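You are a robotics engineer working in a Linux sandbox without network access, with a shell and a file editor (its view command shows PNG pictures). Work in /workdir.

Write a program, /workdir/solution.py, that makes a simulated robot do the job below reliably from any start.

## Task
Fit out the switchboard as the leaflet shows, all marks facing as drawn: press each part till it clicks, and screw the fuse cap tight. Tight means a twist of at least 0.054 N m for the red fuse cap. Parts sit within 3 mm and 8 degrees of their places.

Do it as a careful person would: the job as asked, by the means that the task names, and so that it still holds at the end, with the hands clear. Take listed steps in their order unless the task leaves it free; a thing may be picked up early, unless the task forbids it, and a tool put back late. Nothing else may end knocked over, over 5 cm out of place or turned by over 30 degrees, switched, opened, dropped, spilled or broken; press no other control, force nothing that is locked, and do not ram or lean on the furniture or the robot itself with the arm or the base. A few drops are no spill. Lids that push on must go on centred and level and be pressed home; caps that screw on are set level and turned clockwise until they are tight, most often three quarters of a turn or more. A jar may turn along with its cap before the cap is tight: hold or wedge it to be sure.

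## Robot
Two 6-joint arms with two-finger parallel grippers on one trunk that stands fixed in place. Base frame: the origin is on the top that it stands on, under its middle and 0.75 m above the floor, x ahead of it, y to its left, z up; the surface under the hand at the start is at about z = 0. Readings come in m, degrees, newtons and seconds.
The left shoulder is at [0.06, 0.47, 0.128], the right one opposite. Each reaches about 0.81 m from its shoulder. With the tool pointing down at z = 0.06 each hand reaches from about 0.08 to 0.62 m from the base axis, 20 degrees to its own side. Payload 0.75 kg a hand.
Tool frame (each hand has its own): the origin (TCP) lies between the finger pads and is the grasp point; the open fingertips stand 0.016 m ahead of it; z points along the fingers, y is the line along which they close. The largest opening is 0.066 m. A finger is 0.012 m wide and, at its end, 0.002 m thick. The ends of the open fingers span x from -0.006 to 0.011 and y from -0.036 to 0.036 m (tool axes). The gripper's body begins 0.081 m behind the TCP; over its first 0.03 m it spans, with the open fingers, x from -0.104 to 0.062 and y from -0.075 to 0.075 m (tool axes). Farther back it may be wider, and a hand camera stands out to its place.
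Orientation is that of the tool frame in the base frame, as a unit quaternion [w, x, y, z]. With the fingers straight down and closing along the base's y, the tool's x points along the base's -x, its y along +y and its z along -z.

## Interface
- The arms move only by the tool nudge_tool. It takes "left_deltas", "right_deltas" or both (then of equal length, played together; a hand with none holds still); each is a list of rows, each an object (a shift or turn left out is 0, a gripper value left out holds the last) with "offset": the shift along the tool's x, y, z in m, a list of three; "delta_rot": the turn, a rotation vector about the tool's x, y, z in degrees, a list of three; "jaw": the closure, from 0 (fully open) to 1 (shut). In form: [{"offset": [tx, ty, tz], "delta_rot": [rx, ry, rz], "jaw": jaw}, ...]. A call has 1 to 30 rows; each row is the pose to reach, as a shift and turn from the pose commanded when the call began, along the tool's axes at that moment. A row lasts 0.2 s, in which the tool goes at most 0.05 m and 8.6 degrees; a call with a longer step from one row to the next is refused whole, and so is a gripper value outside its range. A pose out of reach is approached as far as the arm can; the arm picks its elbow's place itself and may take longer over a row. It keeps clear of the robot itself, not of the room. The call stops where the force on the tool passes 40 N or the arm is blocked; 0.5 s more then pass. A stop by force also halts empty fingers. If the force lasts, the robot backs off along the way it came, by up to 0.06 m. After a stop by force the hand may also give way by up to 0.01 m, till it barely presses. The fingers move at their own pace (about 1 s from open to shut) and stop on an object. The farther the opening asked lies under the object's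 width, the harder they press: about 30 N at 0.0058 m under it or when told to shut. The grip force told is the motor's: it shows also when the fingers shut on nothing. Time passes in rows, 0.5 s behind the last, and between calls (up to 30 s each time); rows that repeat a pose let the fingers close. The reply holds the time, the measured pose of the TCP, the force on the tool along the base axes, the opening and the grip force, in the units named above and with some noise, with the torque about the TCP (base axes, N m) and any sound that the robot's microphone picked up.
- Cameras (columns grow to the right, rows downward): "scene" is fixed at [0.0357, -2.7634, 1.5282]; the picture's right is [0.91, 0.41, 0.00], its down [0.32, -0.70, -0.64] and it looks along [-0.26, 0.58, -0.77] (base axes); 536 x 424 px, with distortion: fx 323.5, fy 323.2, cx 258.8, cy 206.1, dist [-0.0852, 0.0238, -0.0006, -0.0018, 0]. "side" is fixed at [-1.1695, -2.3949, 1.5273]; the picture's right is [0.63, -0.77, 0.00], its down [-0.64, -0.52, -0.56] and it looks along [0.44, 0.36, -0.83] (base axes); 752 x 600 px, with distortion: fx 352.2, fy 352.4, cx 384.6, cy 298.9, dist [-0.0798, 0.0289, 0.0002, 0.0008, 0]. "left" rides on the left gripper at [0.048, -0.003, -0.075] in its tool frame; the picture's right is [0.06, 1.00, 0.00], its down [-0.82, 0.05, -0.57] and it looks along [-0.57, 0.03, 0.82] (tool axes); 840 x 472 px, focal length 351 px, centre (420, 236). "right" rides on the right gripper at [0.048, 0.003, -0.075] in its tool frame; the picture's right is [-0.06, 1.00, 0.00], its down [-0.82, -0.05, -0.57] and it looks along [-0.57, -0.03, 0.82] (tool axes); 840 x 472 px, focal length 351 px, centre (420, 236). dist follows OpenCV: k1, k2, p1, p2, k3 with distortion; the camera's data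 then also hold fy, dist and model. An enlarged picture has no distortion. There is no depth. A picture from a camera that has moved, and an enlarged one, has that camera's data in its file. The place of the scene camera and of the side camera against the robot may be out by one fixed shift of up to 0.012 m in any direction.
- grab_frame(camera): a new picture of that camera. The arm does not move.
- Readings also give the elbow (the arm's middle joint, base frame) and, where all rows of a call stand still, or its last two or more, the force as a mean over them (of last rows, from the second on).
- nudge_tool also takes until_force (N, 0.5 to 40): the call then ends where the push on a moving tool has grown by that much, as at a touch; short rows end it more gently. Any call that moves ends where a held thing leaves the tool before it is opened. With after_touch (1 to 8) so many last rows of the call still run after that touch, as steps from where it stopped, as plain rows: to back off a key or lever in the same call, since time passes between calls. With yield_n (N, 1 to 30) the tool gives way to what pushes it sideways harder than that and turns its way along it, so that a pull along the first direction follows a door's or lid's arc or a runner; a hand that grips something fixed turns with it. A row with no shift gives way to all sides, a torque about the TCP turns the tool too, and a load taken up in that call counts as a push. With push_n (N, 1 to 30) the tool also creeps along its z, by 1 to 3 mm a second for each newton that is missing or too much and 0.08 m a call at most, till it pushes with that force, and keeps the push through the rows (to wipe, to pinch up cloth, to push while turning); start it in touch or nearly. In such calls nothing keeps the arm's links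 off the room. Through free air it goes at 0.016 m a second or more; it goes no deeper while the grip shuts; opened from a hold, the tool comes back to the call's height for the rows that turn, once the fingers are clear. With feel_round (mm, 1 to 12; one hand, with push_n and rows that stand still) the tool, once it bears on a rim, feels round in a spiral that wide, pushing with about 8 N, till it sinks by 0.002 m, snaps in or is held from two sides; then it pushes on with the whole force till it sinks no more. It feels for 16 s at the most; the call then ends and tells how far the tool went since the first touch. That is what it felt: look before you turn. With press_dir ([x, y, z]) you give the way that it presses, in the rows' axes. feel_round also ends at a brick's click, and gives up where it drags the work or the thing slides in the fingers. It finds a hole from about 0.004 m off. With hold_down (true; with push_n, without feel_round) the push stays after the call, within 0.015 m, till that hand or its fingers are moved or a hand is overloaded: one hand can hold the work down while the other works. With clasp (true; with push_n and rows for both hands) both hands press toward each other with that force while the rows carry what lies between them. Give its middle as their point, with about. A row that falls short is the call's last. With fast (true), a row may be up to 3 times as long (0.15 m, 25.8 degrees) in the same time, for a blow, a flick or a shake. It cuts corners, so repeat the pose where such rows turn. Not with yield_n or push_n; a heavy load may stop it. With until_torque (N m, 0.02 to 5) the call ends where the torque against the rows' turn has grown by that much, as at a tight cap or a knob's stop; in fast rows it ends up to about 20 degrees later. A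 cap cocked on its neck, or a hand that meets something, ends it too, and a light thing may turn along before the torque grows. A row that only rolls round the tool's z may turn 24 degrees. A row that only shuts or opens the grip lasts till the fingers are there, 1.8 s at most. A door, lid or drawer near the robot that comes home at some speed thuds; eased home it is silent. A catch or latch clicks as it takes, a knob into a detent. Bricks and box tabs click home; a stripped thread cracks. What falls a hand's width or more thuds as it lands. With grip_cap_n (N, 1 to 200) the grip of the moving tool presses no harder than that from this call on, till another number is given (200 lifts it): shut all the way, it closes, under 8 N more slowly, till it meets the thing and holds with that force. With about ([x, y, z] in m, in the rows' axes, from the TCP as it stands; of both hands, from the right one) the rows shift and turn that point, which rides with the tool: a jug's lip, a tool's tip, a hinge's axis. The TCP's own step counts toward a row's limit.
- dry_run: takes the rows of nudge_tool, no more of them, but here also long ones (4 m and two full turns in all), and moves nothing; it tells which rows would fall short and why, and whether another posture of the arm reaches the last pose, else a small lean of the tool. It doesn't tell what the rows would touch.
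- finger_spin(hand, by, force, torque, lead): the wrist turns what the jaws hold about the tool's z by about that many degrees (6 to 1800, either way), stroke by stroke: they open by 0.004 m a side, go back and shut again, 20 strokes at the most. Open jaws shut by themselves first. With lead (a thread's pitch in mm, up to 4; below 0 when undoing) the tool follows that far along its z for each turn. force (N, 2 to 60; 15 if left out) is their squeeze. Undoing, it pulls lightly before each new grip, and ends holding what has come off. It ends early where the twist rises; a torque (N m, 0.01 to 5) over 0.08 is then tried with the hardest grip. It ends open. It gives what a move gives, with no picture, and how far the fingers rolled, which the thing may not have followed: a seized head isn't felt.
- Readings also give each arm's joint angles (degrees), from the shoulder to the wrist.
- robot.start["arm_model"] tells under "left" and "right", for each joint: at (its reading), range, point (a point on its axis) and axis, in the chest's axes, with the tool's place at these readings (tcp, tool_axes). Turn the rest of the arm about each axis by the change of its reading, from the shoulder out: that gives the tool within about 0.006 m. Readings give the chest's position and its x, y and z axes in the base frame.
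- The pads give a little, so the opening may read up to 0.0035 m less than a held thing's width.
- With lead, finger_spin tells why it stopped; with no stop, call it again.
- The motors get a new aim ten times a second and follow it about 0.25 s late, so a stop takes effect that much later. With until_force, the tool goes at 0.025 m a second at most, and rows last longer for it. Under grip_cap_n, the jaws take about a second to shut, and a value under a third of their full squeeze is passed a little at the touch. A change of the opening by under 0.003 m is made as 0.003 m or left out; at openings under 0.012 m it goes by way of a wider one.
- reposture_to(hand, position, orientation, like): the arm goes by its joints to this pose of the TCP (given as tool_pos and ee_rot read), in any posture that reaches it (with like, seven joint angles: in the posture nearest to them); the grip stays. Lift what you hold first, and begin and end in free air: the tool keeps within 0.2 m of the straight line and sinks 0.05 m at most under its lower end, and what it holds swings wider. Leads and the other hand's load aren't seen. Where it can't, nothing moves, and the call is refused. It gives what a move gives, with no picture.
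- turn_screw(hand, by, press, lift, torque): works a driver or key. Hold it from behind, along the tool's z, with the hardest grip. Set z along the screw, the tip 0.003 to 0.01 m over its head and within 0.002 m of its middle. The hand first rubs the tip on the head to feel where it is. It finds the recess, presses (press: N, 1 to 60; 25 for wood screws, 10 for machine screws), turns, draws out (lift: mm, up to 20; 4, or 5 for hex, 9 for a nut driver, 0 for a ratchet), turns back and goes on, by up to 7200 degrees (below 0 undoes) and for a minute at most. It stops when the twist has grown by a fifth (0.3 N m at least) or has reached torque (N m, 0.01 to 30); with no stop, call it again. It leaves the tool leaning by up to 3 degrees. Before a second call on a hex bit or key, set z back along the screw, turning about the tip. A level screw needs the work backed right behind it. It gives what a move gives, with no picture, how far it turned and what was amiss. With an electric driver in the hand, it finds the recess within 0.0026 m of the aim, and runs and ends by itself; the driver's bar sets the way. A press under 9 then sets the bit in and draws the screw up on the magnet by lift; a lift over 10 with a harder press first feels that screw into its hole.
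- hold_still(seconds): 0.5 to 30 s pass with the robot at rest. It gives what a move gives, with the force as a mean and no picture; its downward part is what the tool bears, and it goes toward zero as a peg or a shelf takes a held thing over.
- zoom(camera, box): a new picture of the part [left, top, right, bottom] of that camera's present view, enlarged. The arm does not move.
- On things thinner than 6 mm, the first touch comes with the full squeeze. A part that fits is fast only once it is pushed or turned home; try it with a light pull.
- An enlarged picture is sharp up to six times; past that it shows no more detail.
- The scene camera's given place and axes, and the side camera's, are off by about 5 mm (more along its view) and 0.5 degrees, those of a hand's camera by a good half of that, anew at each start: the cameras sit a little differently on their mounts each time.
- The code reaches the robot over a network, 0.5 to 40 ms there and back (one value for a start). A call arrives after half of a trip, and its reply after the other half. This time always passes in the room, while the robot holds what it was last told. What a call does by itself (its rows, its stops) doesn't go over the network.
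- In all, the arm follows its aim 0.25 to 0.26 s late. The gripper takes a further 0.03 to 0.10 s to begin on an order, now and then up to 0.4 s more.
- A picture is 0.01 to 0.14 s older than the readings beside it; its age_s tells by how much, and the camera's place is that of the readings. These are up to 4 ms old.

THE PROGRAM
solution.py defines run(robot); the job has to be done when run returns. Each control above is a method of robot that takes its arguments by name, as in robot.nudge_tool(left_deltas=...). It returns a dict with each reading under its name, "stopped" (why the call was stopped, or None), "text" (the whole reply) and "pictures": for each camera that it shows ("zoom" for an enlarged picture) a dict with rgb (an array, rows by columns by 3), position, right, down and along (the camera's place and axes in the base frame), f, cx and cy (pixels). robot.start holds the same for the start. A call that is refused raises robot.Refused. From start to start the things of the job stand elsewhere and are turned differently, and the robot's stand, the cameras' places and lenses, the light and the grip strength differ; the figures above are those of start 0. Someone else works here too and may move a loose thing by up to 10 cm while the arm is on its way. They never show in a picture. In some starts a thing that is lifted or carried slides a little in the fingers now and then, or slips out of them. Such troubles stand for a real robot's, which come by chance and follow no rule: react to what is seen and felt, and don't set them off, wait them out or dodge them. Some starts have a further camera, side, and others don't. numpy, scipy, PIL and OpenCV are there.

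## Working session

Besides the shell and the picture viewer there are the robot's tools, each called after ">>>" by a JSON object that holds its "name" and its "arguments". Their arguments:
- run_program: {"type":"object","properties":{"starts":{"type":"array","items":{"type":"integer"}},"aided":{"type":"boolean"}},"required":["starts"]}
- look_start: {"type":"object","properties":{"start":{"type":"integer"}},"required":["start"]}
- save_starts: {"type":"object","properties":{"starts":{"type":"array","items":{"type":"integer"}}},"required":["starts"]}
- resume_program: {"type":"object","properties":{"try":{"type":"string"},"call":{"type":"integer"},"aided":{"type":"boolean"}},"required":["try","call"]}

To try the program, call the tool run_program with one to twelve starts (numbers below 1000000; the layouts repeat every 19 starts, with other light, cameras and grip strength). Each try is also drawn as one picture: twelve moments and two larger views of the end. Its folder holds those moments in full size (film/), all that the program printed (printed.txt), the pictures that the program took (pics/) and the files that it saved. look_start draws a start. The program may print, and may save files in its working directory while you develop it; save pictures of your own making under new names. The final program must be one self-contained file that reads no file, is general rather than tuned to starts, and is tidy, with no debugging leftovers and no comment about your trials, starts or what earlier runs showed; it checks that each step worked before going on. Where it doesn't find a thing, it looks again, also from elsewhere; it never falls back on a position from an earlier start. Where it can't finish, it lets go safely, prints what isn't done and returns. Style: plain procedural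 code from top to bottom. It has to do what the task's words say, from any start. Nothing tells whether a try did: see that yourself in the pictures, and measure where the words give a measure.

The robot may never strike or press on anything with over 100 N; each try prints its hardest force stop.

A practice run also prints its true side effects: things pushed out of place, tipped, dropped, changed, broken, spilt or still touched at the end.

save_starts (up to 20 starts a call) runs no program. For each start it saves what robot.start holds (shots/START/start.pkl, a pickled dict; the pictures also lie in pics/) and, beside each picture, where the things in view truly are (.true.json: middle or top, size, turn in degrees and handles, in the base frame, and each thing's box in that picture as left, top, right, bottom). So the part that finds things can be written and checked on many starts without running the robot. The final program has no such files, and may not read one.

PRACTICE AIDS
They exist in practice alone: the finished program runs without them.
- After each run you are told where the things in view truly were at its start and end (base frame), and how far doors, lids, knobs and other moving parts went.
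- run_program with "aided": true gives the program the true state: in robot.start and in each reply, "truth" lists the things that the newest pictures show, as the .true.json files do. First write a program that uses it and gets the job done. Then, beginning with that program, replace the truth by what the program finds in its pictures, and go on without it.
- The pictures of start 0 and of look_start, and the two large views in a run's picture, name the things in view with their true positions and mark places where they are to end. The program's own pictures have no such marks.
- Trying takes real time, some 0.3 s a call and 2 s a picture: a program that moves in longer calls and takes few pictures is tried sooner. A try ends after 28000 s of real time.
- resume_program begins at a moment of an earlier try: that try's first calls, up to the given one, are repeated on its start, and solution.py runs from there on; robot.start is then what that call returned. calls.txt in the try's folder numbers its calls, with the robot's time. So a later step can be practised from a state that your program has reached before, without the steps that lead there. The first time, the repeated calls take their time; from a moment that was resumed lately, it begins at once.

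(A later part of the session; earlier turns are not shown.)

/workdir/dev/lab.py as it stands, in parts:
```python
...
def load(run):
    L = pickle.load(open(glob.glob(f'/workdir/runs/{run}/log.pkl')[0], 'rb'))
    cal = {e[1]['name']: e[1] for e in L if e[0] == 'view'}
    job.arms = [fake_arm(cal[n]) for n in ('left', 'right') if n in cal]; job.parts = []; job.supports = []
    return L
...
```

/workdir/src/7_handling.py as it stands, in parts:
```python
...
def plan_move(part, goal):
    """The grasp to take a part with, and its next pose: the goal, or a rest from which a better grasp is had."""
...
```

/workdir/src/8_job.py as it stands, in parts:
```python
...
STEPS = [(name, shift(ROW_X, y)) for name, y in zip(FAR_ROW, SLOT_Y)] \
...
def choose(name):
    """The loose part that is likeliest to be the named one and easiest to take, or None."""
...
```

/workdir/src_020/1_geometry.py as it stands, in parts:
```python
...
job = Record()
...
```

```bash
cd /workdir && cat > dev/mem.py <<'EOF'
import sys, resource, tracemalloc
exec(open('dev/lab.py').read())
st = pickle.load(open(sys.argv[1], 'rb')); vars(job).update(st)
print('rss at load', resource.getrusage(0).ru_maxrss // 1024)
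for name, seat in STEPS[::-1]:
    part = choose(name)
    if part is None: continue
    tracemalloc.start(); t = time.process_time()
    m = plan_move(part, job.case @ seat)
    print(name, 'cpu %.1f' % (time.process_time() - t), 'peak MB %.0f' % (tracemalloc.get_traced_memory()[1] / 1e6), m and (m.arm.name, m.final), flush=True)
    tracemalloc.stop()
print('rss', resource.getrusage(0).ru_maxrss // 1024)
EOF
timeout 500 python3 dev/mem.py runs/022_start101/state_731.pkl; timeout 300 python3 dev/mem.py runs/022_start107/state_744.pkl
```

```text
rss at load 101
knob cpu 1.2 peak MB 23 ('left', np.True_)
fuse cap cpu 10.1 peak MB 152 ('left', np.False_)
fuse link cpu 9.8 peak MB 1055 ('left', np.True_)
rss 1153
rss at load 101
knob cpu 1.9 peak MB 24 ('right', np.True_)
fuse cap cpu 2.5 peak MB 151 ('left', np.False_)
fuse link cpu 10.7 peak MB 940 ('left', np.True_)
rss 1039
```

```bash
cd /workdir && for s in 100 102 103 104 108 109 110 111; do echo "== $s $(wc -l < runs/022_start$s/notes.txt) lines; end: $(tail -1 runs/022_start$s/notes.txt | cut -c1-40)"; grep -E '!!|search near|knob set|pressed|twist' runs/022_start$s/notes.txt | cut -c1-170 | grep -v 'heard: click' | head -40; done
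```

```text
== 100 983 lines; end: 830 1658    !! nudge_tool None ['head pa
1 1    !! reposture_to None ['head pan, tilt: [4.7, 57.4]']
2 4    !! nudge_tool None ['head pan, tilt: [4.7, 57.4]']
3 5    !! reposture_to None ['head pan, tilt: [4.7, 57.4]']
4 8    !! nudge_tool None ['head pan, tilt: [4.7, 57.4]']
6 11    !! nudge_tool None ['head pan, tilt: [4.7, 57.4]']
8 14    !! nudge_tool None ['head pan, tilt: [4.7, 57.4]']
10 18    !! nudge_tool None ['head pan, tilt: [4.7, 57.4]']
12 22    !! nudge_tool None ['head pan, tilt: [4.7, 57.4]']
14 26    !! nudge_tool None ['head pan, tilt: [4.7, 57.4]']
16 29    !! nudge_tool None ['head pan, tilt: [4.7, 57.4]']
18 32    !! nudge_tool None ['head pan, tilt: [4.7, 57.4]']
20 35    !! nudge_tool None ['head pan, tilt: [4.7, 57.4]']
22 37    !! nudge_tool None ['head pan, tilt: [4.7, 57.4]']
24 44    !! nudge_tool None ['head pan, tilt: [4.7, 57.4]']
25 46    !! nudge_tool None ['head pan, tilt: [4.7, 57.4]']
27 50    !! nudge_tool None ['head pan, tilt: [4.7, 57.4]']
28 54    !! nudge_tool None ['head pan, tilt: [4.7, 57.4]']
30 56    !! nudge_tool None ['head pan, tilt: [4.7, 57.4]']
32 60    !! nudge_tool None ['head pan, tilt: [4.7, 57.4]']
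34 64    !! nudge_tool None ['head pan, tilt: [4.7, 57.4]']
36 67    !! nudge_tool None ['head pan, tilt: [4.7, 57.4]']
38 70    !! nudge_tool None ['head pan, tilt: [4.7, 57.4]']
40 74    !! nudge_tool None ['head pan, tilt: [4.7, 57.4]']
42 80    !! nudge_tool None ['head pan, tilt: [4.7, 57.4]']
44 84    !! nudge_tool None ['head pan, tilt: [4.7, 57.4]']
46 88    !! nudge_tool None ['head pan, tilt: [4.7, 57.4]']
48 90    !! nudge_tool None ['head pan, tilt: [4.7, 57.4]']
50 92    !! nudge_tool None ['head pan, tilt: [4.7, 57.4]']
52 94    !! nudge_tool None ['head pan, tilt: [4.7, 57.4]']
54 97    !! nudge_tool None ['head pan, tilt: [4.7, 57.4]']
56 99    !! nudge_tool None ['head pan, tilt: [4.7, 57.4]']
58 102    !! nudge_tool None ['head pan, tilt: [4.7, 57.4]']
60 104    !! nudge_tool None ['head pan, tilt: [4.7, 57.4]']
62 110    !! nudge_tool None ['head pan, tilt: [4.7, 57.4]']
63 114    !! nudge_tool None ['head pan, tilt: [4.7, 57.4]']
65 116    !! nudge_tool None ['head pan, tilt: [4.7, 57.4]']
67 118    !! nudge_tool None ['head pan, tilt: [4.7, 57.4]']
69 120    !! nudge_tool None ['head pan, tilt: [4.7, 57.4]']
71 123    !! nudge_tool None ['head pan, tilt: [4.7, 57.4]']
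73 125    !! nudge_tool None ['head pan, tilt: [4.7, 57.4]']
== 102 334 lines; end: 870 1752 final #983
736 1450 pressed [-0.6  1.3 -0.5] [ 0.4  1.8 31.5] 1
759 1520    !! nudge_tool None ['the left tool went since the first touch: [-0.0005, 0.0009, -0.0002]']
759 1520    !! felt [ 0.4 -0.2 -2.9] [-1.  -1.6  5.6]
814 1645    !! nudge_tool stopped in row 13 (left hand): the torque grew by the amount asked; the commanded pose is now the measured one []
816 1648 twist 155.43 [11. 12. 16.] [ 0.9 -1.4  0.2] 18.10
852 1716 knob set [ 0.   0.1  1.7  1.3  0.5 -0.5] 0.68 #963
860 1730 pressed [-1.1 -0.5  0.5] [-0.3  1.  32.1] 1
== 103 349 lines; end: 950 1888 final #1071
161 328    !! nudge_tool stopped in row 7 (left hand): the held thing left the tool; the commanded pose is now the measured one []
161 328    !! dropped white switch [-177.1  167.1   62.4]
164 332 search near [-169.4  171.6   53.8]
807 1570 pressed [ 1.   0.5 -0.5] [-1.4  1.7 30.2] 1
906 1809    !! nudge_tool stopped in row 4 (left hand): the torque grew by the amount asked; the commanded pose is now the measured one []
908 1812 twist -112.92 [ 9.  7. 23.] [ 0.8 -1.5  1.9] 18.70
934 1854 knob set [-0.1 -0.1  1.3 -0.9 -1.5  1.5] 0.72 #1053
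940 1866 pressed [-0.6  0.9  0.4] [-1.1  2.  31.4] 1
== 104 335 lines; end: 886 1719 final #1000
747 1440 pressed [-0.7  1.2 -0.3] [ 1.   0.4 32.5] 1
842 1649 twist 161.90 [-4.  9. 28.] [ 1.7 -2.1  0.7] 18.50
867 1688 knob set [-0.4  0.2  2.1 -0.  -1.2 -0.2] 0.75 #979
877 1703 pressed [-1.   0.1  0.6] [ 0.  -1.6 30.2] 1
== 108 336 lines; end: 831 1674 final #947
254 513 pressed [0.1 0.1 1.7] [ 2.2 -1.4 31.8] 1
413 833    !! nudge_tool None ['heard: pop']
502 1018    !! grasp failed
504 1020 search near [-151.2 -411.6   15.3]
506 1028    !! travel fell short [-5.2  1.  -7.2 -2.6  6.3 -5. ]
694 1394 pressed [-0.3  0.7  0.1] [ 1.1 -2.  32.3] 1
790 1603    !! nudge_tool stopped in row 12 (left hand): the torque grew by the amount asked; the commanded pose is now the measured one []
792 1606 twist 155.27 [-7. -8. 26.] [-0.1  0.6 -0.5] 18.40
816 1646 knob set [-0.1 -0.3  1.3  1.  -0.4 -0.9] 0.68 #930
822 1657 pressed [0.3 0.2 0.3] [-0.3 -2.1 32. ] 1
== 109 315 lines; end: 872 1672 final #979
698 1337 pressed [-2.6 -0.5  1. ] [ 0.9  0.9 31.7] 1
746 1417 pressed [0.1 0.2 0.6] [ 0.4 -0.7 32.5] 1
824 1596    !! nudge_tool stopped in row 12 (left hand): the torque grew by the amount asked; the commanded pose is now the measured one []
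826 1598 twist 147.63 [ 6.  6. 25.] [ 0.2 -0.4 -0.2] 18.40
848 1636    !! nudge_tool stopped in row 5 (left hand): it sank and bears again, or is held from two sides; the commanded pose is now th ['the left tool went since the fi
848 1636    !! felt [ 0.7 -0.8  1.5] [-0.9  1.7  3. ]
853 1641 knob set [-0.1 -0.   1.7 -0.5 -1.2  1.3] 0.66 #958
863 1657 pressed [-1.1  2.4  0.7] [-0.5 -0.7 30.2] 1
== 110 349 lines; end: 921 1806 final #1045
437 870 pressed [-0.6 -0.7  1.3] [ 1.4  0.2 29.9] 1
736 1435 pressed [0.1 1.1 0.1] [-0.4  0.9 30.6] 1
842 1660 twist 164.27 [  5. -10.  26.] [-0.4  0.8  0.1] 18.30
883 1739    !! nudge_tool None ['the left tool went since the first touch: [-0.0001, 0.0019, -0.0004]']
883 1739    !! felt [0.  1.6 0.5] [-5.6  0.5  8.9]
888 1745 knob set [ 0.1  0.4  1.2 -2.  -0.8 -5.2] 0.83 #1005
906 1774 knob set [ 0.2  0.1  1.9  1.2 -0.7 -0.3] 0.73 #1028
911 1784 pressed [-0.8 -1.7  0.4] [ 0.2 -2.5 30. ] 1
== 111 1138 lines; end: 948 1924    !! nudge_tool None ['head pa
1 1    !! reposture_to None ['head pan, tilt: [-1.1, 60.9]']
2 4    !! nudge_tool None ['head pan, tilt: [-1.1, 60.9]']
3 4    !! reposture_to None ['head pan, tilt: [-1.1, 60.9]']
4 7    !! nudge_tool None ['head pan, tilt: [-1.1, 60.9]']
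6 10    !! nudge_tool None ['head pan, tilt: [-1.1, 60.9]']
8 12    !! nudge_tool None ['head pan, tilt: [-1.1, 60.9]']
10 16    !! nudge_tool None ['head pan, tilt: [-1.1, 60.9]']
12 22    !! nudge_tool None ['head pan, tilt: [-1.1, 60.9]']
14 25    !! nudge_tool None ['head pan, tilt: [-1.1, 60.9]']
16 28    !! nudge_tool None ['head pan, tilt: [-1.1, 60.9]']
18 30    !! nudge_tool None ['head pan, tilt: [-1.1, 60.9]']
20 34    !! nudge_tool None ['head pan, tilt: [-1.1, 60.9]']
22 40    !! nudge_tool None ['head pan, tilt: [-1.1, 60.9]']
23 44    !! nudge_tool None ['head pan, tilt: [-1.1, 60.9]']
25 46    !! nudge_tool None ['head pan, tilt: [-1.1, 60.9]']
27 49    !! nudge_tool None ['head pan, tilt: [-1.1, 60.9]']
29 53    !! nudge_tool None ['head pan, tilt: [-1.1, 60.9]']
31 55    !! nudge_tool None ['head pan, tilt: [-1.1, 60.9]']
33 60    !! nudge_tool None ['head pan, tilt: [-1.1, 60.9]']
35 63    !! nudge_tool None ['head pan, tilt: [-1.1, 60.9]']
37 65    !! nudge_tool None ['head pan, tilt: [-1.1, 60.9]']
39 68    !! nudge_tool None ['head pan, tilt: [-1.1, 60.9]']
41 73    !! nudge_tool None ['head pan, tilt: [-1.1, 60.9]']
43 75    !! nudge_tool None ['head pan, tilt: [-1.1, 60.9]']
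45 77    !! nudge_tool None ['head pan, tilt: [-1.1, 60.9]']
47 79    !! nudge_tool None ['head pan, tilt: [-1.1, 60.9]']
49 82    !! nudge_tool None ['head pan, tilt: [-1.1, 60.9]']
51 84    !! nudge_tool None ['head pan, tilt: [-1.1, 60.9]']
53 86    !! nudge_tool None ['head pan, tilt: [-1.1, 60.9]']
55 88    !! nudge_tool None ['head pan, tilt: [-1.1, 60.9]']
57 91    !! nudge_tool None ['head pan, tilt: [-1.1, 60.9]']
59 93    !! nudge_tool None ['head pan, tilt: [-1.1, 60.9]']
61 95    !! nudge_tool None ['head pan, tilt: [-1.1, 60.9]']
63 97    !! nudge_tool None ['head pan, tilt: [-1.1, 60.9]']
65 104    !! nudge_tool None ['head pan, tilt: [-1.1, 60.9]']
66 107    !! nudge_tool None ['head pan, tilt: [-1.1, 60.9]']
68 109    !! nudge_tool None ['head pan, tilt: [-1.1, 60.9]']
70 111    !! nudge_tool None ['head pan, tilt: [-1.1, 60.9]']
72 113    !! nudge_tool None ['head pan, tilt: [-1.1, 60.9]']
74 127    !! nudge_tool None ['head pan, tilt: [-1.1, 60.9]']
```

```bash
cd /workdir && sed -i "s/time_s|chest|heard: snap\\$/time_s|chest|head pan|heard: snap\$/" dev/log.py && grep -n "head pan" dev/log.py | cut -c1-200; for s in 100 111 105 106; do echo "== $s"; grep -E '!!|search near|knob set|pressed|twist' runs/022_start$s/notes.txt | grep -v "None \['head pan, tilt: \[[-0-9., ]*\]'\]$" | cut -c1-190 | head -40; done
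```

```text
11:    extra = [l for l in r['text'].split('\n') if not re.match(r'(left|right)[_ ]|time_s|chest|head pan|heard: snap$', l)]
== 100
703 1392 pressed [-0.7  0.5  0.4] [-0.3 -0.9 31.8] 1
788 1581    !! nudge_tool stopped in row 14 (left hand): the torque grew by the amount asked; the commanded pose is now the measured one ['head pan, tilt: [4.7, 57.4]']
790 1584 twist 161.10 [-12.   2.  28.] [-1.4  0.3 -0.3] 18.40
810 1623    !! nudge_tool stopped in row 5 (left hand): it sank and bears again, or is held from two sides; the commanded pose is now th ['the left tool went since the first touch: [-0.0002,
810 1623    !! felt [-0.4 -0.1  0.9] [-0.5 -0.8  3.5]
815 1628 knob set [ 0.1  0.1  1.6 -1.4 -0.7 -0.3] 0.76 #923
819 1637 pressed [-0.9  0.3  0.3] [ 0.2 -0.1 31.8] 1
== 111
782 1530 pressed [0.7 0.6 0.7] [-0.9 -0.5 31. ] 1
876 1761    !! nudge_tool stopped in row 3 (left hand): the torque grew by the amount asked; the commanded pose is now the measured one ['head pan, tilt: [-1.1, 60.9]']
878 1764 twist -118.27 [ 7.  1. 33.] [-1.1 -0.4  0.5] 18.40
933 1890 knob set [ 0.3 -0.1  1.4  0.8 -0.9 -1.7] 0.75 #1065
936 1898 pressed [-0.2 -0.8  0.1] [-0.6 -1.3 31.4] 1
== 105
185 388 pressed [-0.3  1.6  2.6] [ 1.7 -1.6 31.3] 0
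192 400 pressed [0.1 0.5 2.4] [ 2.5 -2.5 30.7] 1
273 565 search near [-149.  -304.4   10.9]
283 589 search near [-148.3 -304.5   11. ]
293 615 search near [-148.4 -304.5   10.7]
303 639 search near [-148.7 -304.5   10.4]
323 682 search near [-148.6 -304.9   10.8]
333 705 search near [-148.8 -304.7   10.4]
343 726 search near [-148.7 -304.6   10.7]
355 759 search near [-148.6 -304.5   10.8]
365 783 search near [-148.8 -304.8   10.4]
375 807 search near [-148.6 -304.3   10.6]
401 866 search near [-148.7 -304.5   10.7]
415 912 search near [-149.1 -304.2   10.4]
425 937 search near [-148.5 -304.6   10.8]
== 106
385 796 search near [  20.3 -471.    13.9]
395 826 search near [  20.9 -471.4   13.6]
405 856 search near [  20.7 -470.9   13.4]
418 904 search near [  21.1 -469.4   15.4]
431 954 search near [  20.6 -469.3   15.4]
828 1790    !! nudge_tool None ['the left tool went since the first touch: [0.0001, 0.0015, -0.0011]']
828 1790    !! felt [ 1.4  0.2 -1.2] [ 3.9 -0.9 11.1]
837 1806 pressed [-0.   0.9  6.4] [-0.9  1.6 32.4] 0
843 1817 pressed [0.5 1.  6.7] [ 0.3  1.2 32.7] 0
851 1831 pressed [0.8 0.5 6.7] [-1.1  1.6 31. ] 0
865 1848    !! grasp failed
867 1851 search near [-1.2 10.9 66.7]
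873 1860    !! searching bench for cover
909 1942    !! searching bench for cover
953 2037    !! searching bench for cover
```

```bash
cd /workdir && cat dev/show.py; cat dev/hist.py; cat dev/ins.py; python3 dev/ins.py 022 2>&1 | tail -30
```

```text
# usage: show.py run index... | show.py run pattern  -> v/a.jpg
import sys, pickle, glob, re, cv2, numpy as np
L = pickle.load(open(glob.glob(f'/workdir/runs/{sys.argv[1]}*/log.pkl')[0], 'rb'))
args = sys.argv[2:]; full = 'full' in args; args = [a for a in args if a != 'full']; raw = 'raw' in args; args = [a for a in args if a != 'raw']
D = {e[1]: e for e in L if e[0] == 'drawn'}
idx = [int(a) for a in args] if args[0].isdigit() else [i for i, e in D.items() if re.search(args[0], e[2])][int(args[1]) if len(args) > 1 else 0:][:int(args[2]) if len(args) > 2 else 24]
ims = []
for i in idx:
    im = cv2.imdecode(L[i][2]['rgb'], 1); e = D.get(i)
    if e and not raw:
        for x, y in e[3]:
            if abs(x) < 5000 and abs(y) < 5000: cv2.circle(im, (int(x * 16), int(y * 16)), 16, (0, 255, 0), -1, cv2.LINE_AA, 4)
    h, w = im.shape[:2]
    if not full:
        c = int(np.clip(e[4][0] if e and e[4] is not None else w / 2, h / 2, w - h / 2)); im = im[:, c - h // 2:c - h // 2 + h]; s = 260 if len(idx) > 8 else 380; im = cv2.resize(im, (s, s), interpolation=cv2.INTER_AREA)
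    else: im = cv2.resize(im, (630, 354) if len(idx) < 5 else (480, 270), interpolation=cv2.INTER_AREA)
    im = np.ascontiguousarray(im[::-1, ::-1])
    for col, t in (((0, 0, 0), 3), ((0, 255, 255), 1)): cv2.putText(im, f'{i} ' + (e[2][:34] if e else ''), (3, 13), 0, 0.42, col, t)
    ims.append(im)
cols = min(len(ims), (2 if len(idx) < 5 else 3) if full else (6 if len(idx) > 8 else 4))
while len(ims) % cols: ims.append(ims[0] * 0)
cv2.imwrite('/workdir/v/a.jpg', np.vstack([np.hstack(ims[i:i + cols]) for i in range(0, len(ims), cols)]), [1, 88])
# usage: hist.py run first last  -> commanded vs reached, per call
exec(open('/workdir/dev/lab.py').read())
L=load(sys.argv[1]+'*');a,b=int(sys.argv[2]),int(sys.argv[3]);n=0;cmd={};np.set_printoptions(precision=1)
for e in L:
    if e[0] not in('act','view'): continue
    n+=1
    if e[0]=='view':
        if a<=n<=b: print(n,'view',L.index(e) if 0 else '')
        continue
    k=e[2]
    for arm in job.arms:
        read_arm(arm,e[3]);h=arm.name;mine=False
        if e[1]=='reposture_to' and k['hand']==h:
            w,x,y,z=k['orientation'];cmd[h]=shift(*np.multiply(k['position'],1000));cmd[h][:3,:3]=Rotation.from_quat([x,y,z,w]).as_matrix();mine=True
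        if h+'_deltas' in k:
            r=k[h+'_deltas'][-1];cmd[h]=cmd[h]@moved(np.eye(4),np.r_[np.multiply(r['offset'],1000),r['delta_rot']]);mine=True
        if k.get('hand')==h: mine=True
        if mine and a<=n<=b:
            q=solve_links(arm,cmd[h]);print(n,e[3]['time_s'],e[1][:5],h[0],len(k.get(h+'_deltas',[])),'at',(tool_pose(arm)@GRIP_POINT)[:3,3],'q',arm.q.round(),'lag',(q+sag(arm,q)-arm.q),'F',np.round(e[3][h+'_ft_force']),'w',round(arm.width,1),{x:y for x,y in k.items() if 'deltas' not in x and x not in('hand','position','orientation')} or '',e[3]['stopped'] or '')
# usage: ins.py run  -> table of insertions
import re,sys,glob,numpy as np
np.set_printoptions(precision=1,suppress=True,linewidth=200)
rows={}
for f in sorted(glob.glob(f'/workdir/runs/{sys.argv[1]}*/notes.txt')):
    for l in open(f):
        v=[np.array(x.replace(',',' ').split(),float) for x in re.findall(r'\[([-\d. ,e]+)\]',l)] if re.search(' (hover|down|pushed|in hand) ',l) else None
        if '====' in l: name=l.split('==== ')[1].strip();k=name if name in('cover','fuse link','fuse cap','knob') else 'module'
        elif ' hover ' in l: h=v;r=None
        elif ' down ' in l and 'set' not in l: r=[h[2][2],np.hypot(*h[0][:2]),h[0][2],np.hypot(*v[0][:2]),v[0][2],0];rows.setdefault(k,[]).append(r)
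        elif re.search(' pushed \d\d ',l) and l.strip()[-1]!='0': r[5]=int(l.split()[3])
print('elbow hover_xy hover_z down_xy down_z click')
for k,r in rows.items():
    r=np.array(r)
    if k=='module': print(k,len(r),'\n',np.percentile(r,[0,10,50,90,100],axis=0),dict(zip(*[x.tolist() for x in np.unique(r[:,5],return_counts=True)])))
    else: print(k,*r)
/workdir/dev/ins.py:11: SyntaxWarning: invalid escape sequence '\d'
  elif re.search(' pushed \d\d ',l) and l.strip()[-1]!='0': r[5]=int(l.split()[3])
elbow hover_xy hover_z down_xy down_z click
module 129 
 [[ 42.    0.   -2.3   0.    4.6   0. ]
 [ 51.8   0.2  -0.7   0.2   7.1  19. ]
 [ 75.2   0.4   0.    0.4   9.6  19. ]
 [ 97.7   0.7   0.7   0.7  11.2  27. ]
 [108.2   1.5   2.7   1.2  12.7  27. ]] {0.0: 5, 19.0: 103, 27.0: 21}
cover [86.1  0.4 -0.5  0.4 -0.9  0. ] [58.1  0.2  0.7  0.6 -0.8  0. ] [75.6  0.4  0.6  0.4 -0.4  0. ] [87.1  0.1 -1.   0.5 -0.7  0. ] [87.2  0.5 -0.3  0.8  0.7  0. ] [73.9  0.5 -0.4  0.7 -0.2  0. ] [85.1  0.5  0.2  0.6 -0.7  0. ] [58.2  0.2 -0.2  1.5 -0.4  0. ] [57.   0.3 -0.9  0.7 -0.   0. ]
fuse link [100.5   0.4  -0.7   0.4   0.8   0. ] [77.6  0.4  0.1  1.2  5.9  0. ] [93.8  0.3 -0.4  0.7  0.6  0. ] [101.6   0.9   0.4   0.5  -0.    0. ] [88.7  0.7 -0.   0.4  1.4  0. ] [97.9  0.1  0.3  0.3  1.1  0. ] [78.6  0.7  0.3  0.5  2.1  0. ] [76.9  0.2 -1.   0.4  1.5  0. ]
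fuse cap [100.    0.4  -0.1   0.4   1.8   0. ] [77.4  0.4  0.1  0.3  0.1  0. ] [90.6  0.1  0.6  0.8  0.9  0. ] [99.8  0.5 -0.3  0.7  1.3  0. ] [89.5  0.3 -0.1  0.6  1.1  0. ] [99.3  0.5  0.3  0.7  1.6  0. ] [78.3  0.5  0.   1.1  1.2  0. ] [77.3  0.5  0.7  1.1  1.4  0. ]
knob [54.2  0.4 -0.1  0.6  6.6  0. ] [61.3  1.6  0.7  0.4  1.9  0. ] [48.   1.   0.1  0.4  0.6  0. ] [49.4  0.5 -2.6  0.4  1.7  0. ] [46.8  0.4 -0.6  0.2  1.4  0. ] [53.8  0.2 -0.7  0.6  6.6  0. ] [42.2  0.4 -0.1  0.2  6.1  0. ] [59.5  0.3  0.7  0.4  1.4  0. ] [61.8  0.4  0.7  0.7  0.9  0. ]
```

```bash
cd /workdir && sed -n '/^26[0-9] /,/^30[5-9] /p' runs/022_start105/notes.txt | cut -c1-150 | head -40; python3 dev/show.py 022_start105 341 368 380 407 full; cp v/a.jpg v/b.jpg; sed -n '/^38[0-9] /,/^44[0-9] /p' runs/022_start106/notes.txt | cut -c1-150 | head -40
```

```text
264 542 hover [-0.   0.  -0.1] [-3.9  4.7 -1.4] [-54.   38.8  56.5   0.9  85.7  36.8]
265 544 down [-0.2 -0.5 10.9] [ 0.6 -1.6  3.5]
266 547 pushed 19 [-0.7  1.   0.4] [ 2.6 -4.2 19.6] 1
270 552 checkpoint ==== white switch
270 552 plan white switch right 45.00 59.00 False
273 565 review white switch [-146.8 -304.1   15.1] t68 d2.2 0.35 [31] #305
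273 565 search near [-149.  -304.4   10.9]
281 581 found white switch [-148.3 -304.5   11. ] t84 d2.3 0.65 [31] #314
281 581 plan white switch right 45.00 59.00 False
283 589 review nothing [-148.3 -304.5   11. ] #317
283 589 search near [-148.3 -304.5   11. ]
291 606 found white switch [-148.4 -304.5   10.7] t84 d5.1 0.67 [20] #326
291 606 plan white switch right 45.00 59.00 False
293 615 review nothing [-148.4 -304.5   10.7] #329
293 615 search near [-148.4 -304.5   10.7]
301 631 found white switch [-148.7 -304.5   10.4] t85 d3.6 0.67 [73] #338
301 631 plan white switch right 45.00 59.00 False
303 639 review nothing [-148.7 -304.5   10.4] #341
303 639 search near [-148.7 -304.5   10.4]
311 654 found white switch [-148.6 -304.9   10.8] t84 d9.2 0.60 [17] #350
313 660 clue nothing [ -54. -412.   20.] #353
315 664 clue nothing [ -36. -386.   20.] #356
317 668 clue nothing [   2. -352.   20.] #359
319 671 clue nothing [ -30. -352.   20.] #362
321 675 clue nothing [   6. -320.   20.] #365
321 675 plan white switch right 45.00 59.00 False
323 682 review nothing [-148.6 -304.9   10.8] #368
323 682 search near [-148.6 -304.9   10.8]
331 699 found white switch [-148.8 -304.7   10.4] t84 d1.8 0.57 [76] #377
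331 699 plan white switch right 45.00 59.00 False
333 705 review white switch [-147.4 -303.7   14.6] t68 d1.7 0.36 [58] #380
333 705 search near [-148.8 -304.7   10.4]
341 720 found white switch [-148.7 -304.6   10.7] t84 d3.6 0.65 [81] #389
341 720 plan white switch right 45.00 59.00 False
343 726 review nothing [-148.7 -304.6   10.7] #392
343 726 search near [-148.7 -304.6   10.7]
351 742 found white switch [-148.6 -304.5   10.8] t84 d5.2 0.65 [19] #401
353 750 clue nothing [ -86. -416.   20.] #404
353 750 plan white switch right 45.00 59.00 False
355 759 review nothing [-148.6 -304.5   10.8] #407
380 775 plan white switch right 45.00 59.00 False
383 784 review bell push [ -97.4 -324.3   22.9] t84 d2.5 0.72 [234] #429
383 784 plan white switch right 36.00 50.00 False
385 796 review white switch [  20.1 -469.1   15.2] t180 d1.9 0.45 [13] #432
385 796 search near [  20.3 -471.    13.9]
393 813 found white switch [  20.9 -471.4   13.6] t179 d11.1 0.58 [0] #441
393 813 plan white switch right 36.00 50.00 False
395 826 review lamp [  21.3 -471.    16.8] t179 d0.5 0.43 [4] #444
395 826 search near [  20.9 -471.4   13.6]
403 844 found white switch [  20.7 -470.9   13.4] t180 d7.9 0.56 [0] #453
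403 844 plan white switch right 36.00 50.00 False
405 856 review white switch [  20.  -469.8   15.6] t180 d1.3 0.43 [10] #456
405 856 search near [  20.7 -470.9   13.4]
413 873 found white switch [  21.5 -470.9   20.1] t180 d10.0 0.44 [0] #465
413 873 plan white switch right 45.00 59.00 False
415 885 review white switch [  21.1 -469.4   15.4] t180 d1.5 0.46 [14] #468
415 885 plan white switch right 36.00 50.00 False
418 904 review nothing [  21.1 -469.4   15.4] #472
418 904 search near [  21.1 -469.4   15.4]
426 920 found white switch [  21.4 -471.1   13.4] t179 d9.8 0.58 [0] #481
426 920 plan white switch right 36.00 50.00 False
428 934 review white switch [  20.6 -469.3   15.4] t180 d2.0 0.43 [13] #484
428 934 plan white switch right 36.00 50.00 False
431 954 review nothing [  20.6 -469.3   15.4] #488
431 954 search near [  20.6 -469.3   15.4]
439 970 found white switch [  20.5 -470.7   13.4] t179 d8.6 0.61 [0] #497
439 970 plan white switch right 36.00 50.00 False
441 985 review white switch [  20.3 -470.6   15.5] t180 d0.2 0.44 [10] #500
```

View /workdir/v/b.jpg

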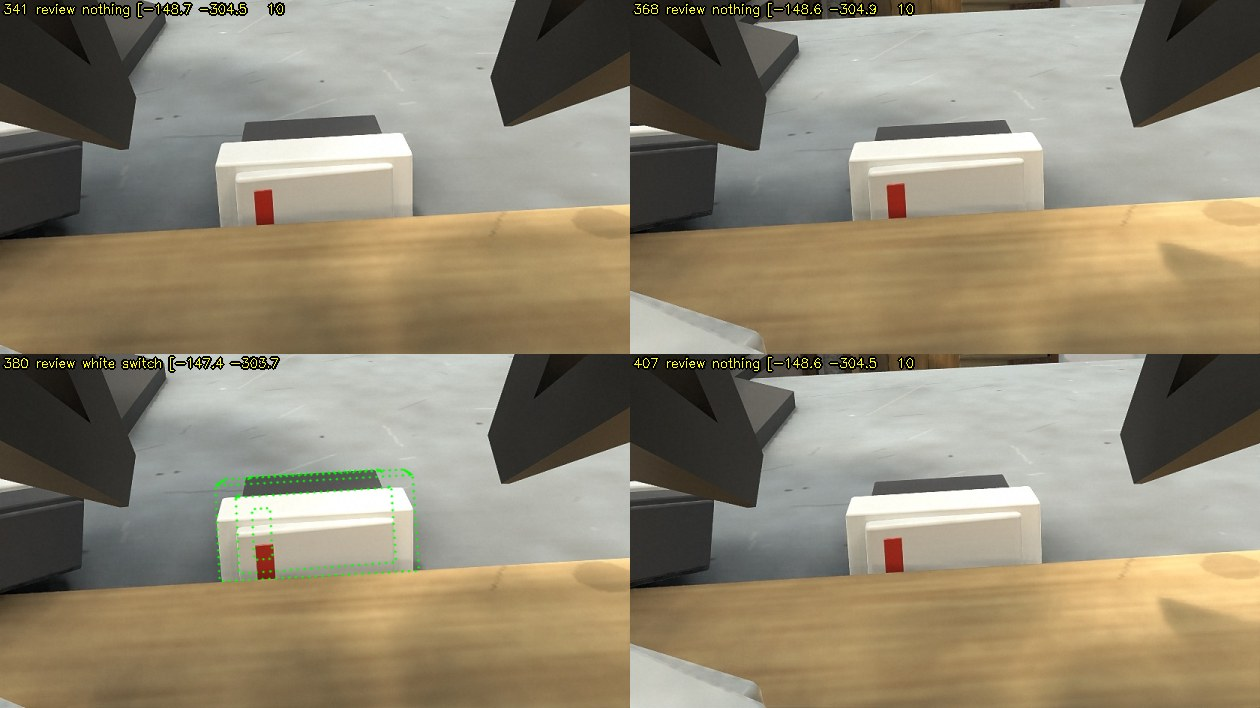

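```bash
cd /workdir && python3 dev/show.py 022_start106 432 441 472 500 full; cp v/a.jpg v/b.jpg; sed -n '/==== cover/,$p' runs/022_start106/notes.txt | cut -c1-150 | head -24;  python3 dev/show.py 022_start106 928 930 full
```

```text
810 1745 checkpoint ==== cover
810 1745 plan cover left 32 46.00 True
812 1752 review cover [ 59.6 285.6  29.6] t0 d0.5 0.67 [] #920
815 1757 at grasp [ 0.2 -0.2 -0. ] [-0.5 -0.7 -0.5]
816 1758 gripped 30.70 32.40
819 1763 in hand [-2.   0.  -0.  -0.   0.5  0.1] 0.56 2.70 #928
820 1763 case [-2.7  2.5  0.6  0.  -0.  -0.1] 0.44 #930
826 1771 hover [ 0.1  0.5 -0.3] [-0.9  0.6 -2.4] [-52.4  21.1  87.2  -1.1  71.7  39.4]
827 1773 down [ 0.7 -0.4  0.7] [-1.2  2.2 -0.6]
828 1790    !! nudge_tool None ['the left tool went since the first touch: [0.0001, 0.0015, -0.0011]']
828 1790    !! felt [ 1.4  0.2 -1.2] [ 3.9 -0.9 11.1]
836 1802 tips [0.1 0.1 6.8] [-1.   1.9  3.4]
837 1806 pressed [-0.   0.9  6.4] [-0.9  1.6 32.4] 0
842 1814 tips [1.1 0.2 6.8] [-0.4  2.4  4.1]
843 1817 pressed [0.5 1.  6.7] [ 0.3  1.2 32.7] 0
850 1827 tips [ 1.  -0.2  6.9] [ 1.2 -1.4  6.8]
851 1831 pressed [0.8 0.5 6.7] [-1.1  1.6 31. ] 0
854 1835 plan cover left 32 39.00 True
856 1836 review cover [-1.3 10.6 66.6] t3 d8.2 0.56 [] #967
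856 1836 plan cover left 32 46.00 True
858 1838 review cover [-1.2 10.9 66.7] t4 d0.3 0.54 [] #970
864 1846 at grasp [ 1.1 -0.6  3.6] [ 1.  -0.1  7.2]
865 1848 gripped 0.00 24.50
865 1848    !! grasp failed
```

View /workdir/v/b.jpg

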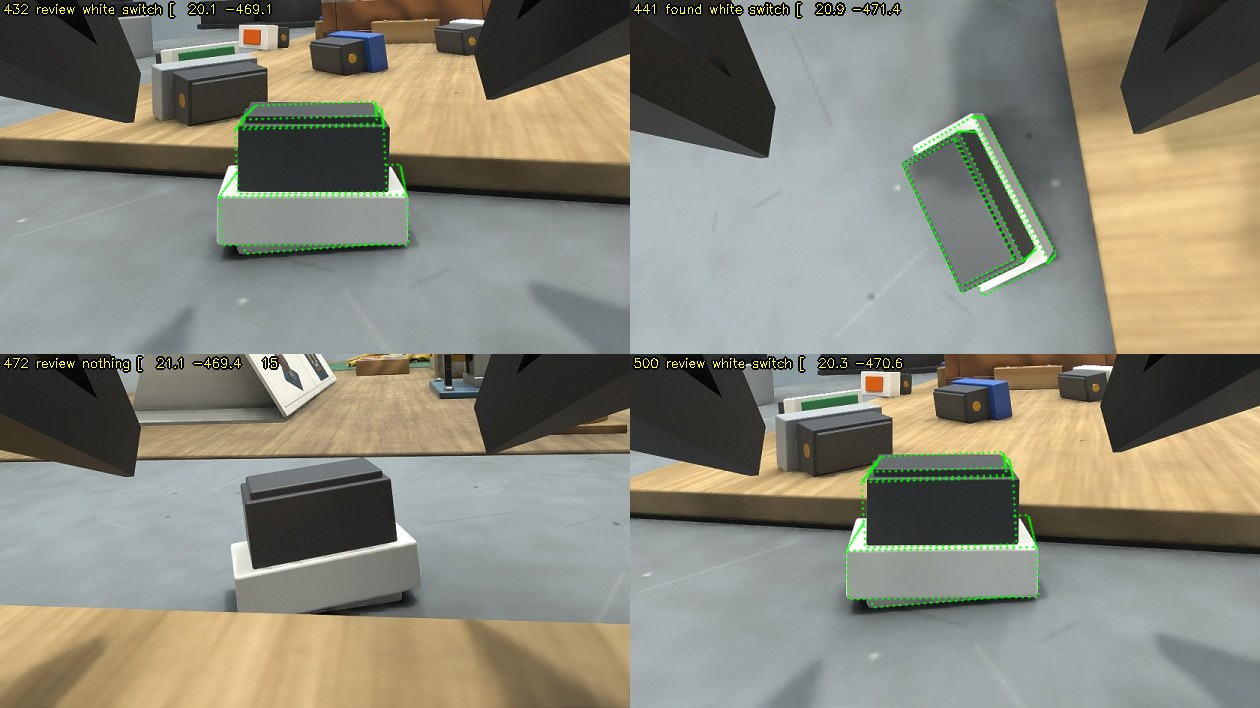

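View /workdir/v/a.jpg

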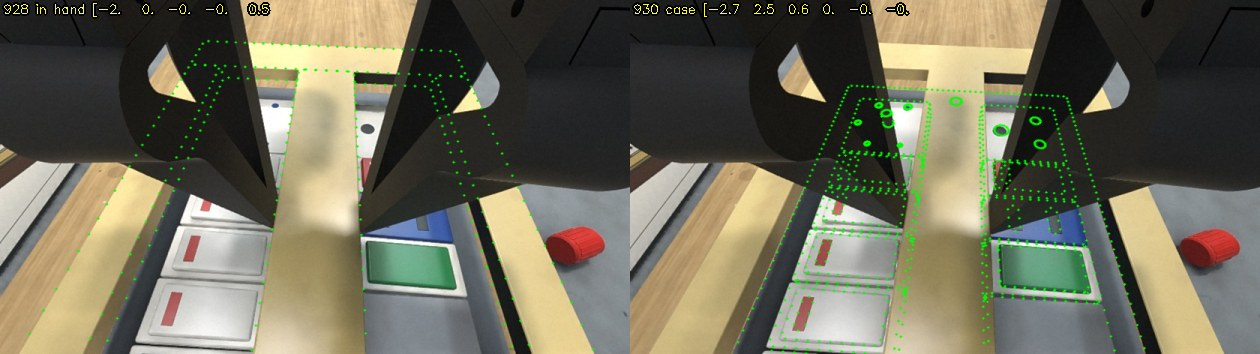

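```bash
cd /workdir && cat > dev/big.py <<'EOF'
# usage: big.py run idx... [raw] -> v/a.jpg, full-size pictures stacked
import sys, pickle, glob, cv2, numpy as np
L = pickle.load(open(glob.glob(f'/workdir/runs/{sys.argv[1]}*/log.pkl')[0], 'rb'))
D = {e[1]: e for e in L if e[0] == 'drawn'}; ims = []
for i in [int(a) for a in sys.argv[2:] if a.isdigit()]:
    im = cv2.resize(cv2.imdecode(L[i][2]['rgb'], 1), None, fx=1.5, fy=1.5, interpolation=cv2.INTER_CUBIC)
    if i in D and 'raw' not in sys.argv:
        for x, y in (D[i][3] + 0.5) * 1.5 - 0.5:
            if abs(x) < 5000 and abs(y) < 5000: cv2.circle(im, (int(x * 16), int(y * 16)), 18, (0, 255, 0), -1, cv2.LINE_AA, 4)
    ims.append(im[::-1, ::-1])
cv2.imwrite('/workdir/v/a.jpg', np.vstack(ims), [1, 88])
EOF
python3 dev/big.py 022_start106 928 930; for s in 100 102 103 104 106 108 109 110 111; do echo $s; sed -n '/==== cover/,/==== fuse link/p' runs/022_start$s/notes.txt | grep -E 'review|in hand|case|tips' | cut -c1-120 | head -5; grep ' case ' runs/022_start$s/notes.txt | tail -7 | cut -d'[' -f2 | awk '{printf "%s,%s ", $1,$2} END {print ""}'; done
```

```text
100
680 1356 review cover [ 60.  285.1  30. ] t0 d0.2 0.65 [] #771
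687 1368 in hand [-0.3  0.   0.2  0.2 -0.1  0.2] 0.55 0.62 #779
688 1368 case [-1.1  0.7  0.3  0.1 -0.   0. ] 0.48 #781
702 1389 tips [-0.5 -0.4  3.5] [ 0.8 -1.5  0. ]
-0.9,0.7 -0.8,0.6 -0.9,0.5 -1.1,0.7 -1.1,0.5 -0.7,0.8 -0.9,0.4 
102
714 1412 review cover [ 59.9 285.2  29.5] t0 d0.4 0.66 [] #809
722 1428 in hand [-1.6  0.1  0.1 -0.2  0.3  0. ] 0.55 2.27 #818
723 1428 case [-0.9  0.3  0.1 -0.  -0.1 -0.3] 0.37 #820
735 1446 tips [-0.3  0.8  4.1] [-2.4  4.4 -0.7]
-0.9,0. -0.7,0. -1.1,-0. -0.9,0.3 -0.5,-0.9 -0.9,-0.3 -0.9,-0.4 
103
786 1537 review cover [ 60.  285.2  29.6] t0 d0.5 0.68 [] #887
792 1547 in hand [-1.5  0.1  0.2 -0.2  0.2 -0. ] 0.55 2.08 #894
793 1547 case [-1.4  0.7 -0.1  0.   0.  -0.1] 0.54 #896
806 1567 tips [0.6 0.6 4. ] [ 0.2  0.9 -0.2]
-1.1,0.9 -1.1,0.9 -1.2,0.8 -1.4,0.7 -1.1,0.5 -1.2,0.6 -0.9,0. 
104
733 1412 review cover [ 60.2 285.   29.8] t0 d0.1 0.69 [] #829
739 1425 in hand [-0.5  0.   0.2  0.   0.1  0.1] 0.53 0.81 #836
740 1425 case [-1.6  0.1  0.2  0.  -0.   0.2] 0.48 #838
746 1437 tips [-0.1  0.3  3.1] [-1.1  1.2 -0.3]
-1.1,0.1 -1.1,-0.6 -1.6,-0.8 -1.6,0.1 -1.2,0.1 -1.2,-0.2 -1.2,0.1 
106
812 1752 review cover [ 59.6 285.6  29.6] t0 d0.5 0.67 [] #920
819 1763 in hand [-2.   0.  -0.  -0.   0.5  0.1] 0.56 2.70 #928
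820 1763 case [-2.7  2.5  0.6  0.  -0.  -0.1] 0.44 #930
836 1802 tips [0.1 0.1 6.8] [-1.   1.9  3.4]
842 1814 tips [1.1 0.2 6.8] [-0.4  2.4  4.1]
-0.5,0.8 -0.8,0.3 -0.8,0.5 -1.2,0.9 -1.3,0.7 -1.6,0.8 -2.7,2.5 
108
674 1363 review cover [ 60.4 285.2  29.7] t0 d0.2 0.66 [] #769
680 1373 in hand [-2.2 -0.1  0.  -0.3  0.6 -0.1] 0.50 3.08 #776
682 1375 in hand [-2.   0.1  0.   0.   0.5  0.1] 0.50 2.83 #779
683 1375 case [-1.4  0.7  0.4  0.1 -0.1  0.2] 0.45 #781
693 1390 tips [ 0.8 -0.8  3.4] [ 3.2 -3.8  1.4]
-1.,0.6 -0.6,1.5 -1.1,0.6 -1.4,0.7 -0.9,0.8 -0.5,0.6 -1.,0.3 
109
728 1387 review cover [ 60.2 285.2  29.8] t0 d0.3 0.66 [] #819
734 1397 in hand [-1.4  0.1  0.  -0.1  0.3  0. ] 0.51 1.97 #826
735 1397 case [-1.4  0.1  0.1  0.1  0.   0. ] 0.47 #828
745 1414 tips [ 1.  -1.1  3.1] [ 1.7 -2.9  0.1]
-0.4,0.7 -0.9,0.6 -0.9,-0.8 -1.4,0.1 -1.2,-0.1 -0.7,-0.2 -0.8,0.1 
110
714 1401 review cover [ 59.9 285.6  29.7] t0 d0.3 0.67 [] #811
721 1412 in hand [-1.4  0.2 -0.1  0.1  0.4  0.1] 0.54 2.11 #819
722 1412 case [-0.7  0.4 -0.   0.  -0.  -0.1] 0.51 #821
735 1432 tips [-0.2  1.1  4.9] [-1.9  3.   0. ]
-0.7,0.4 -1.3,1.4 -1.3,1.2 -0.8,0.6 -0.7,0.4 -0.6,0.1 -0.7,0.8 
111
759 1494 review cover [ 59.4 286.2  29.7] t0 d1.6 0.65 [] #868
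765 1504 in hand [-1.8  0.2  0.  -0.1  0.3  0.2] 0.55 2.56 #875
766 1504 case [-1.9  1.4 -0.  -0.   0.  -0.1] 0.48 #877
781 1526 tips [0.2 0.6 3.6] [-2.   2.  -0.5]
-1.9,0.9 -1.4,1.3 -2.,1.2 -1.9,1.4 -1.9,1.7 -2.1,2.1 -1.9,1.1 
```

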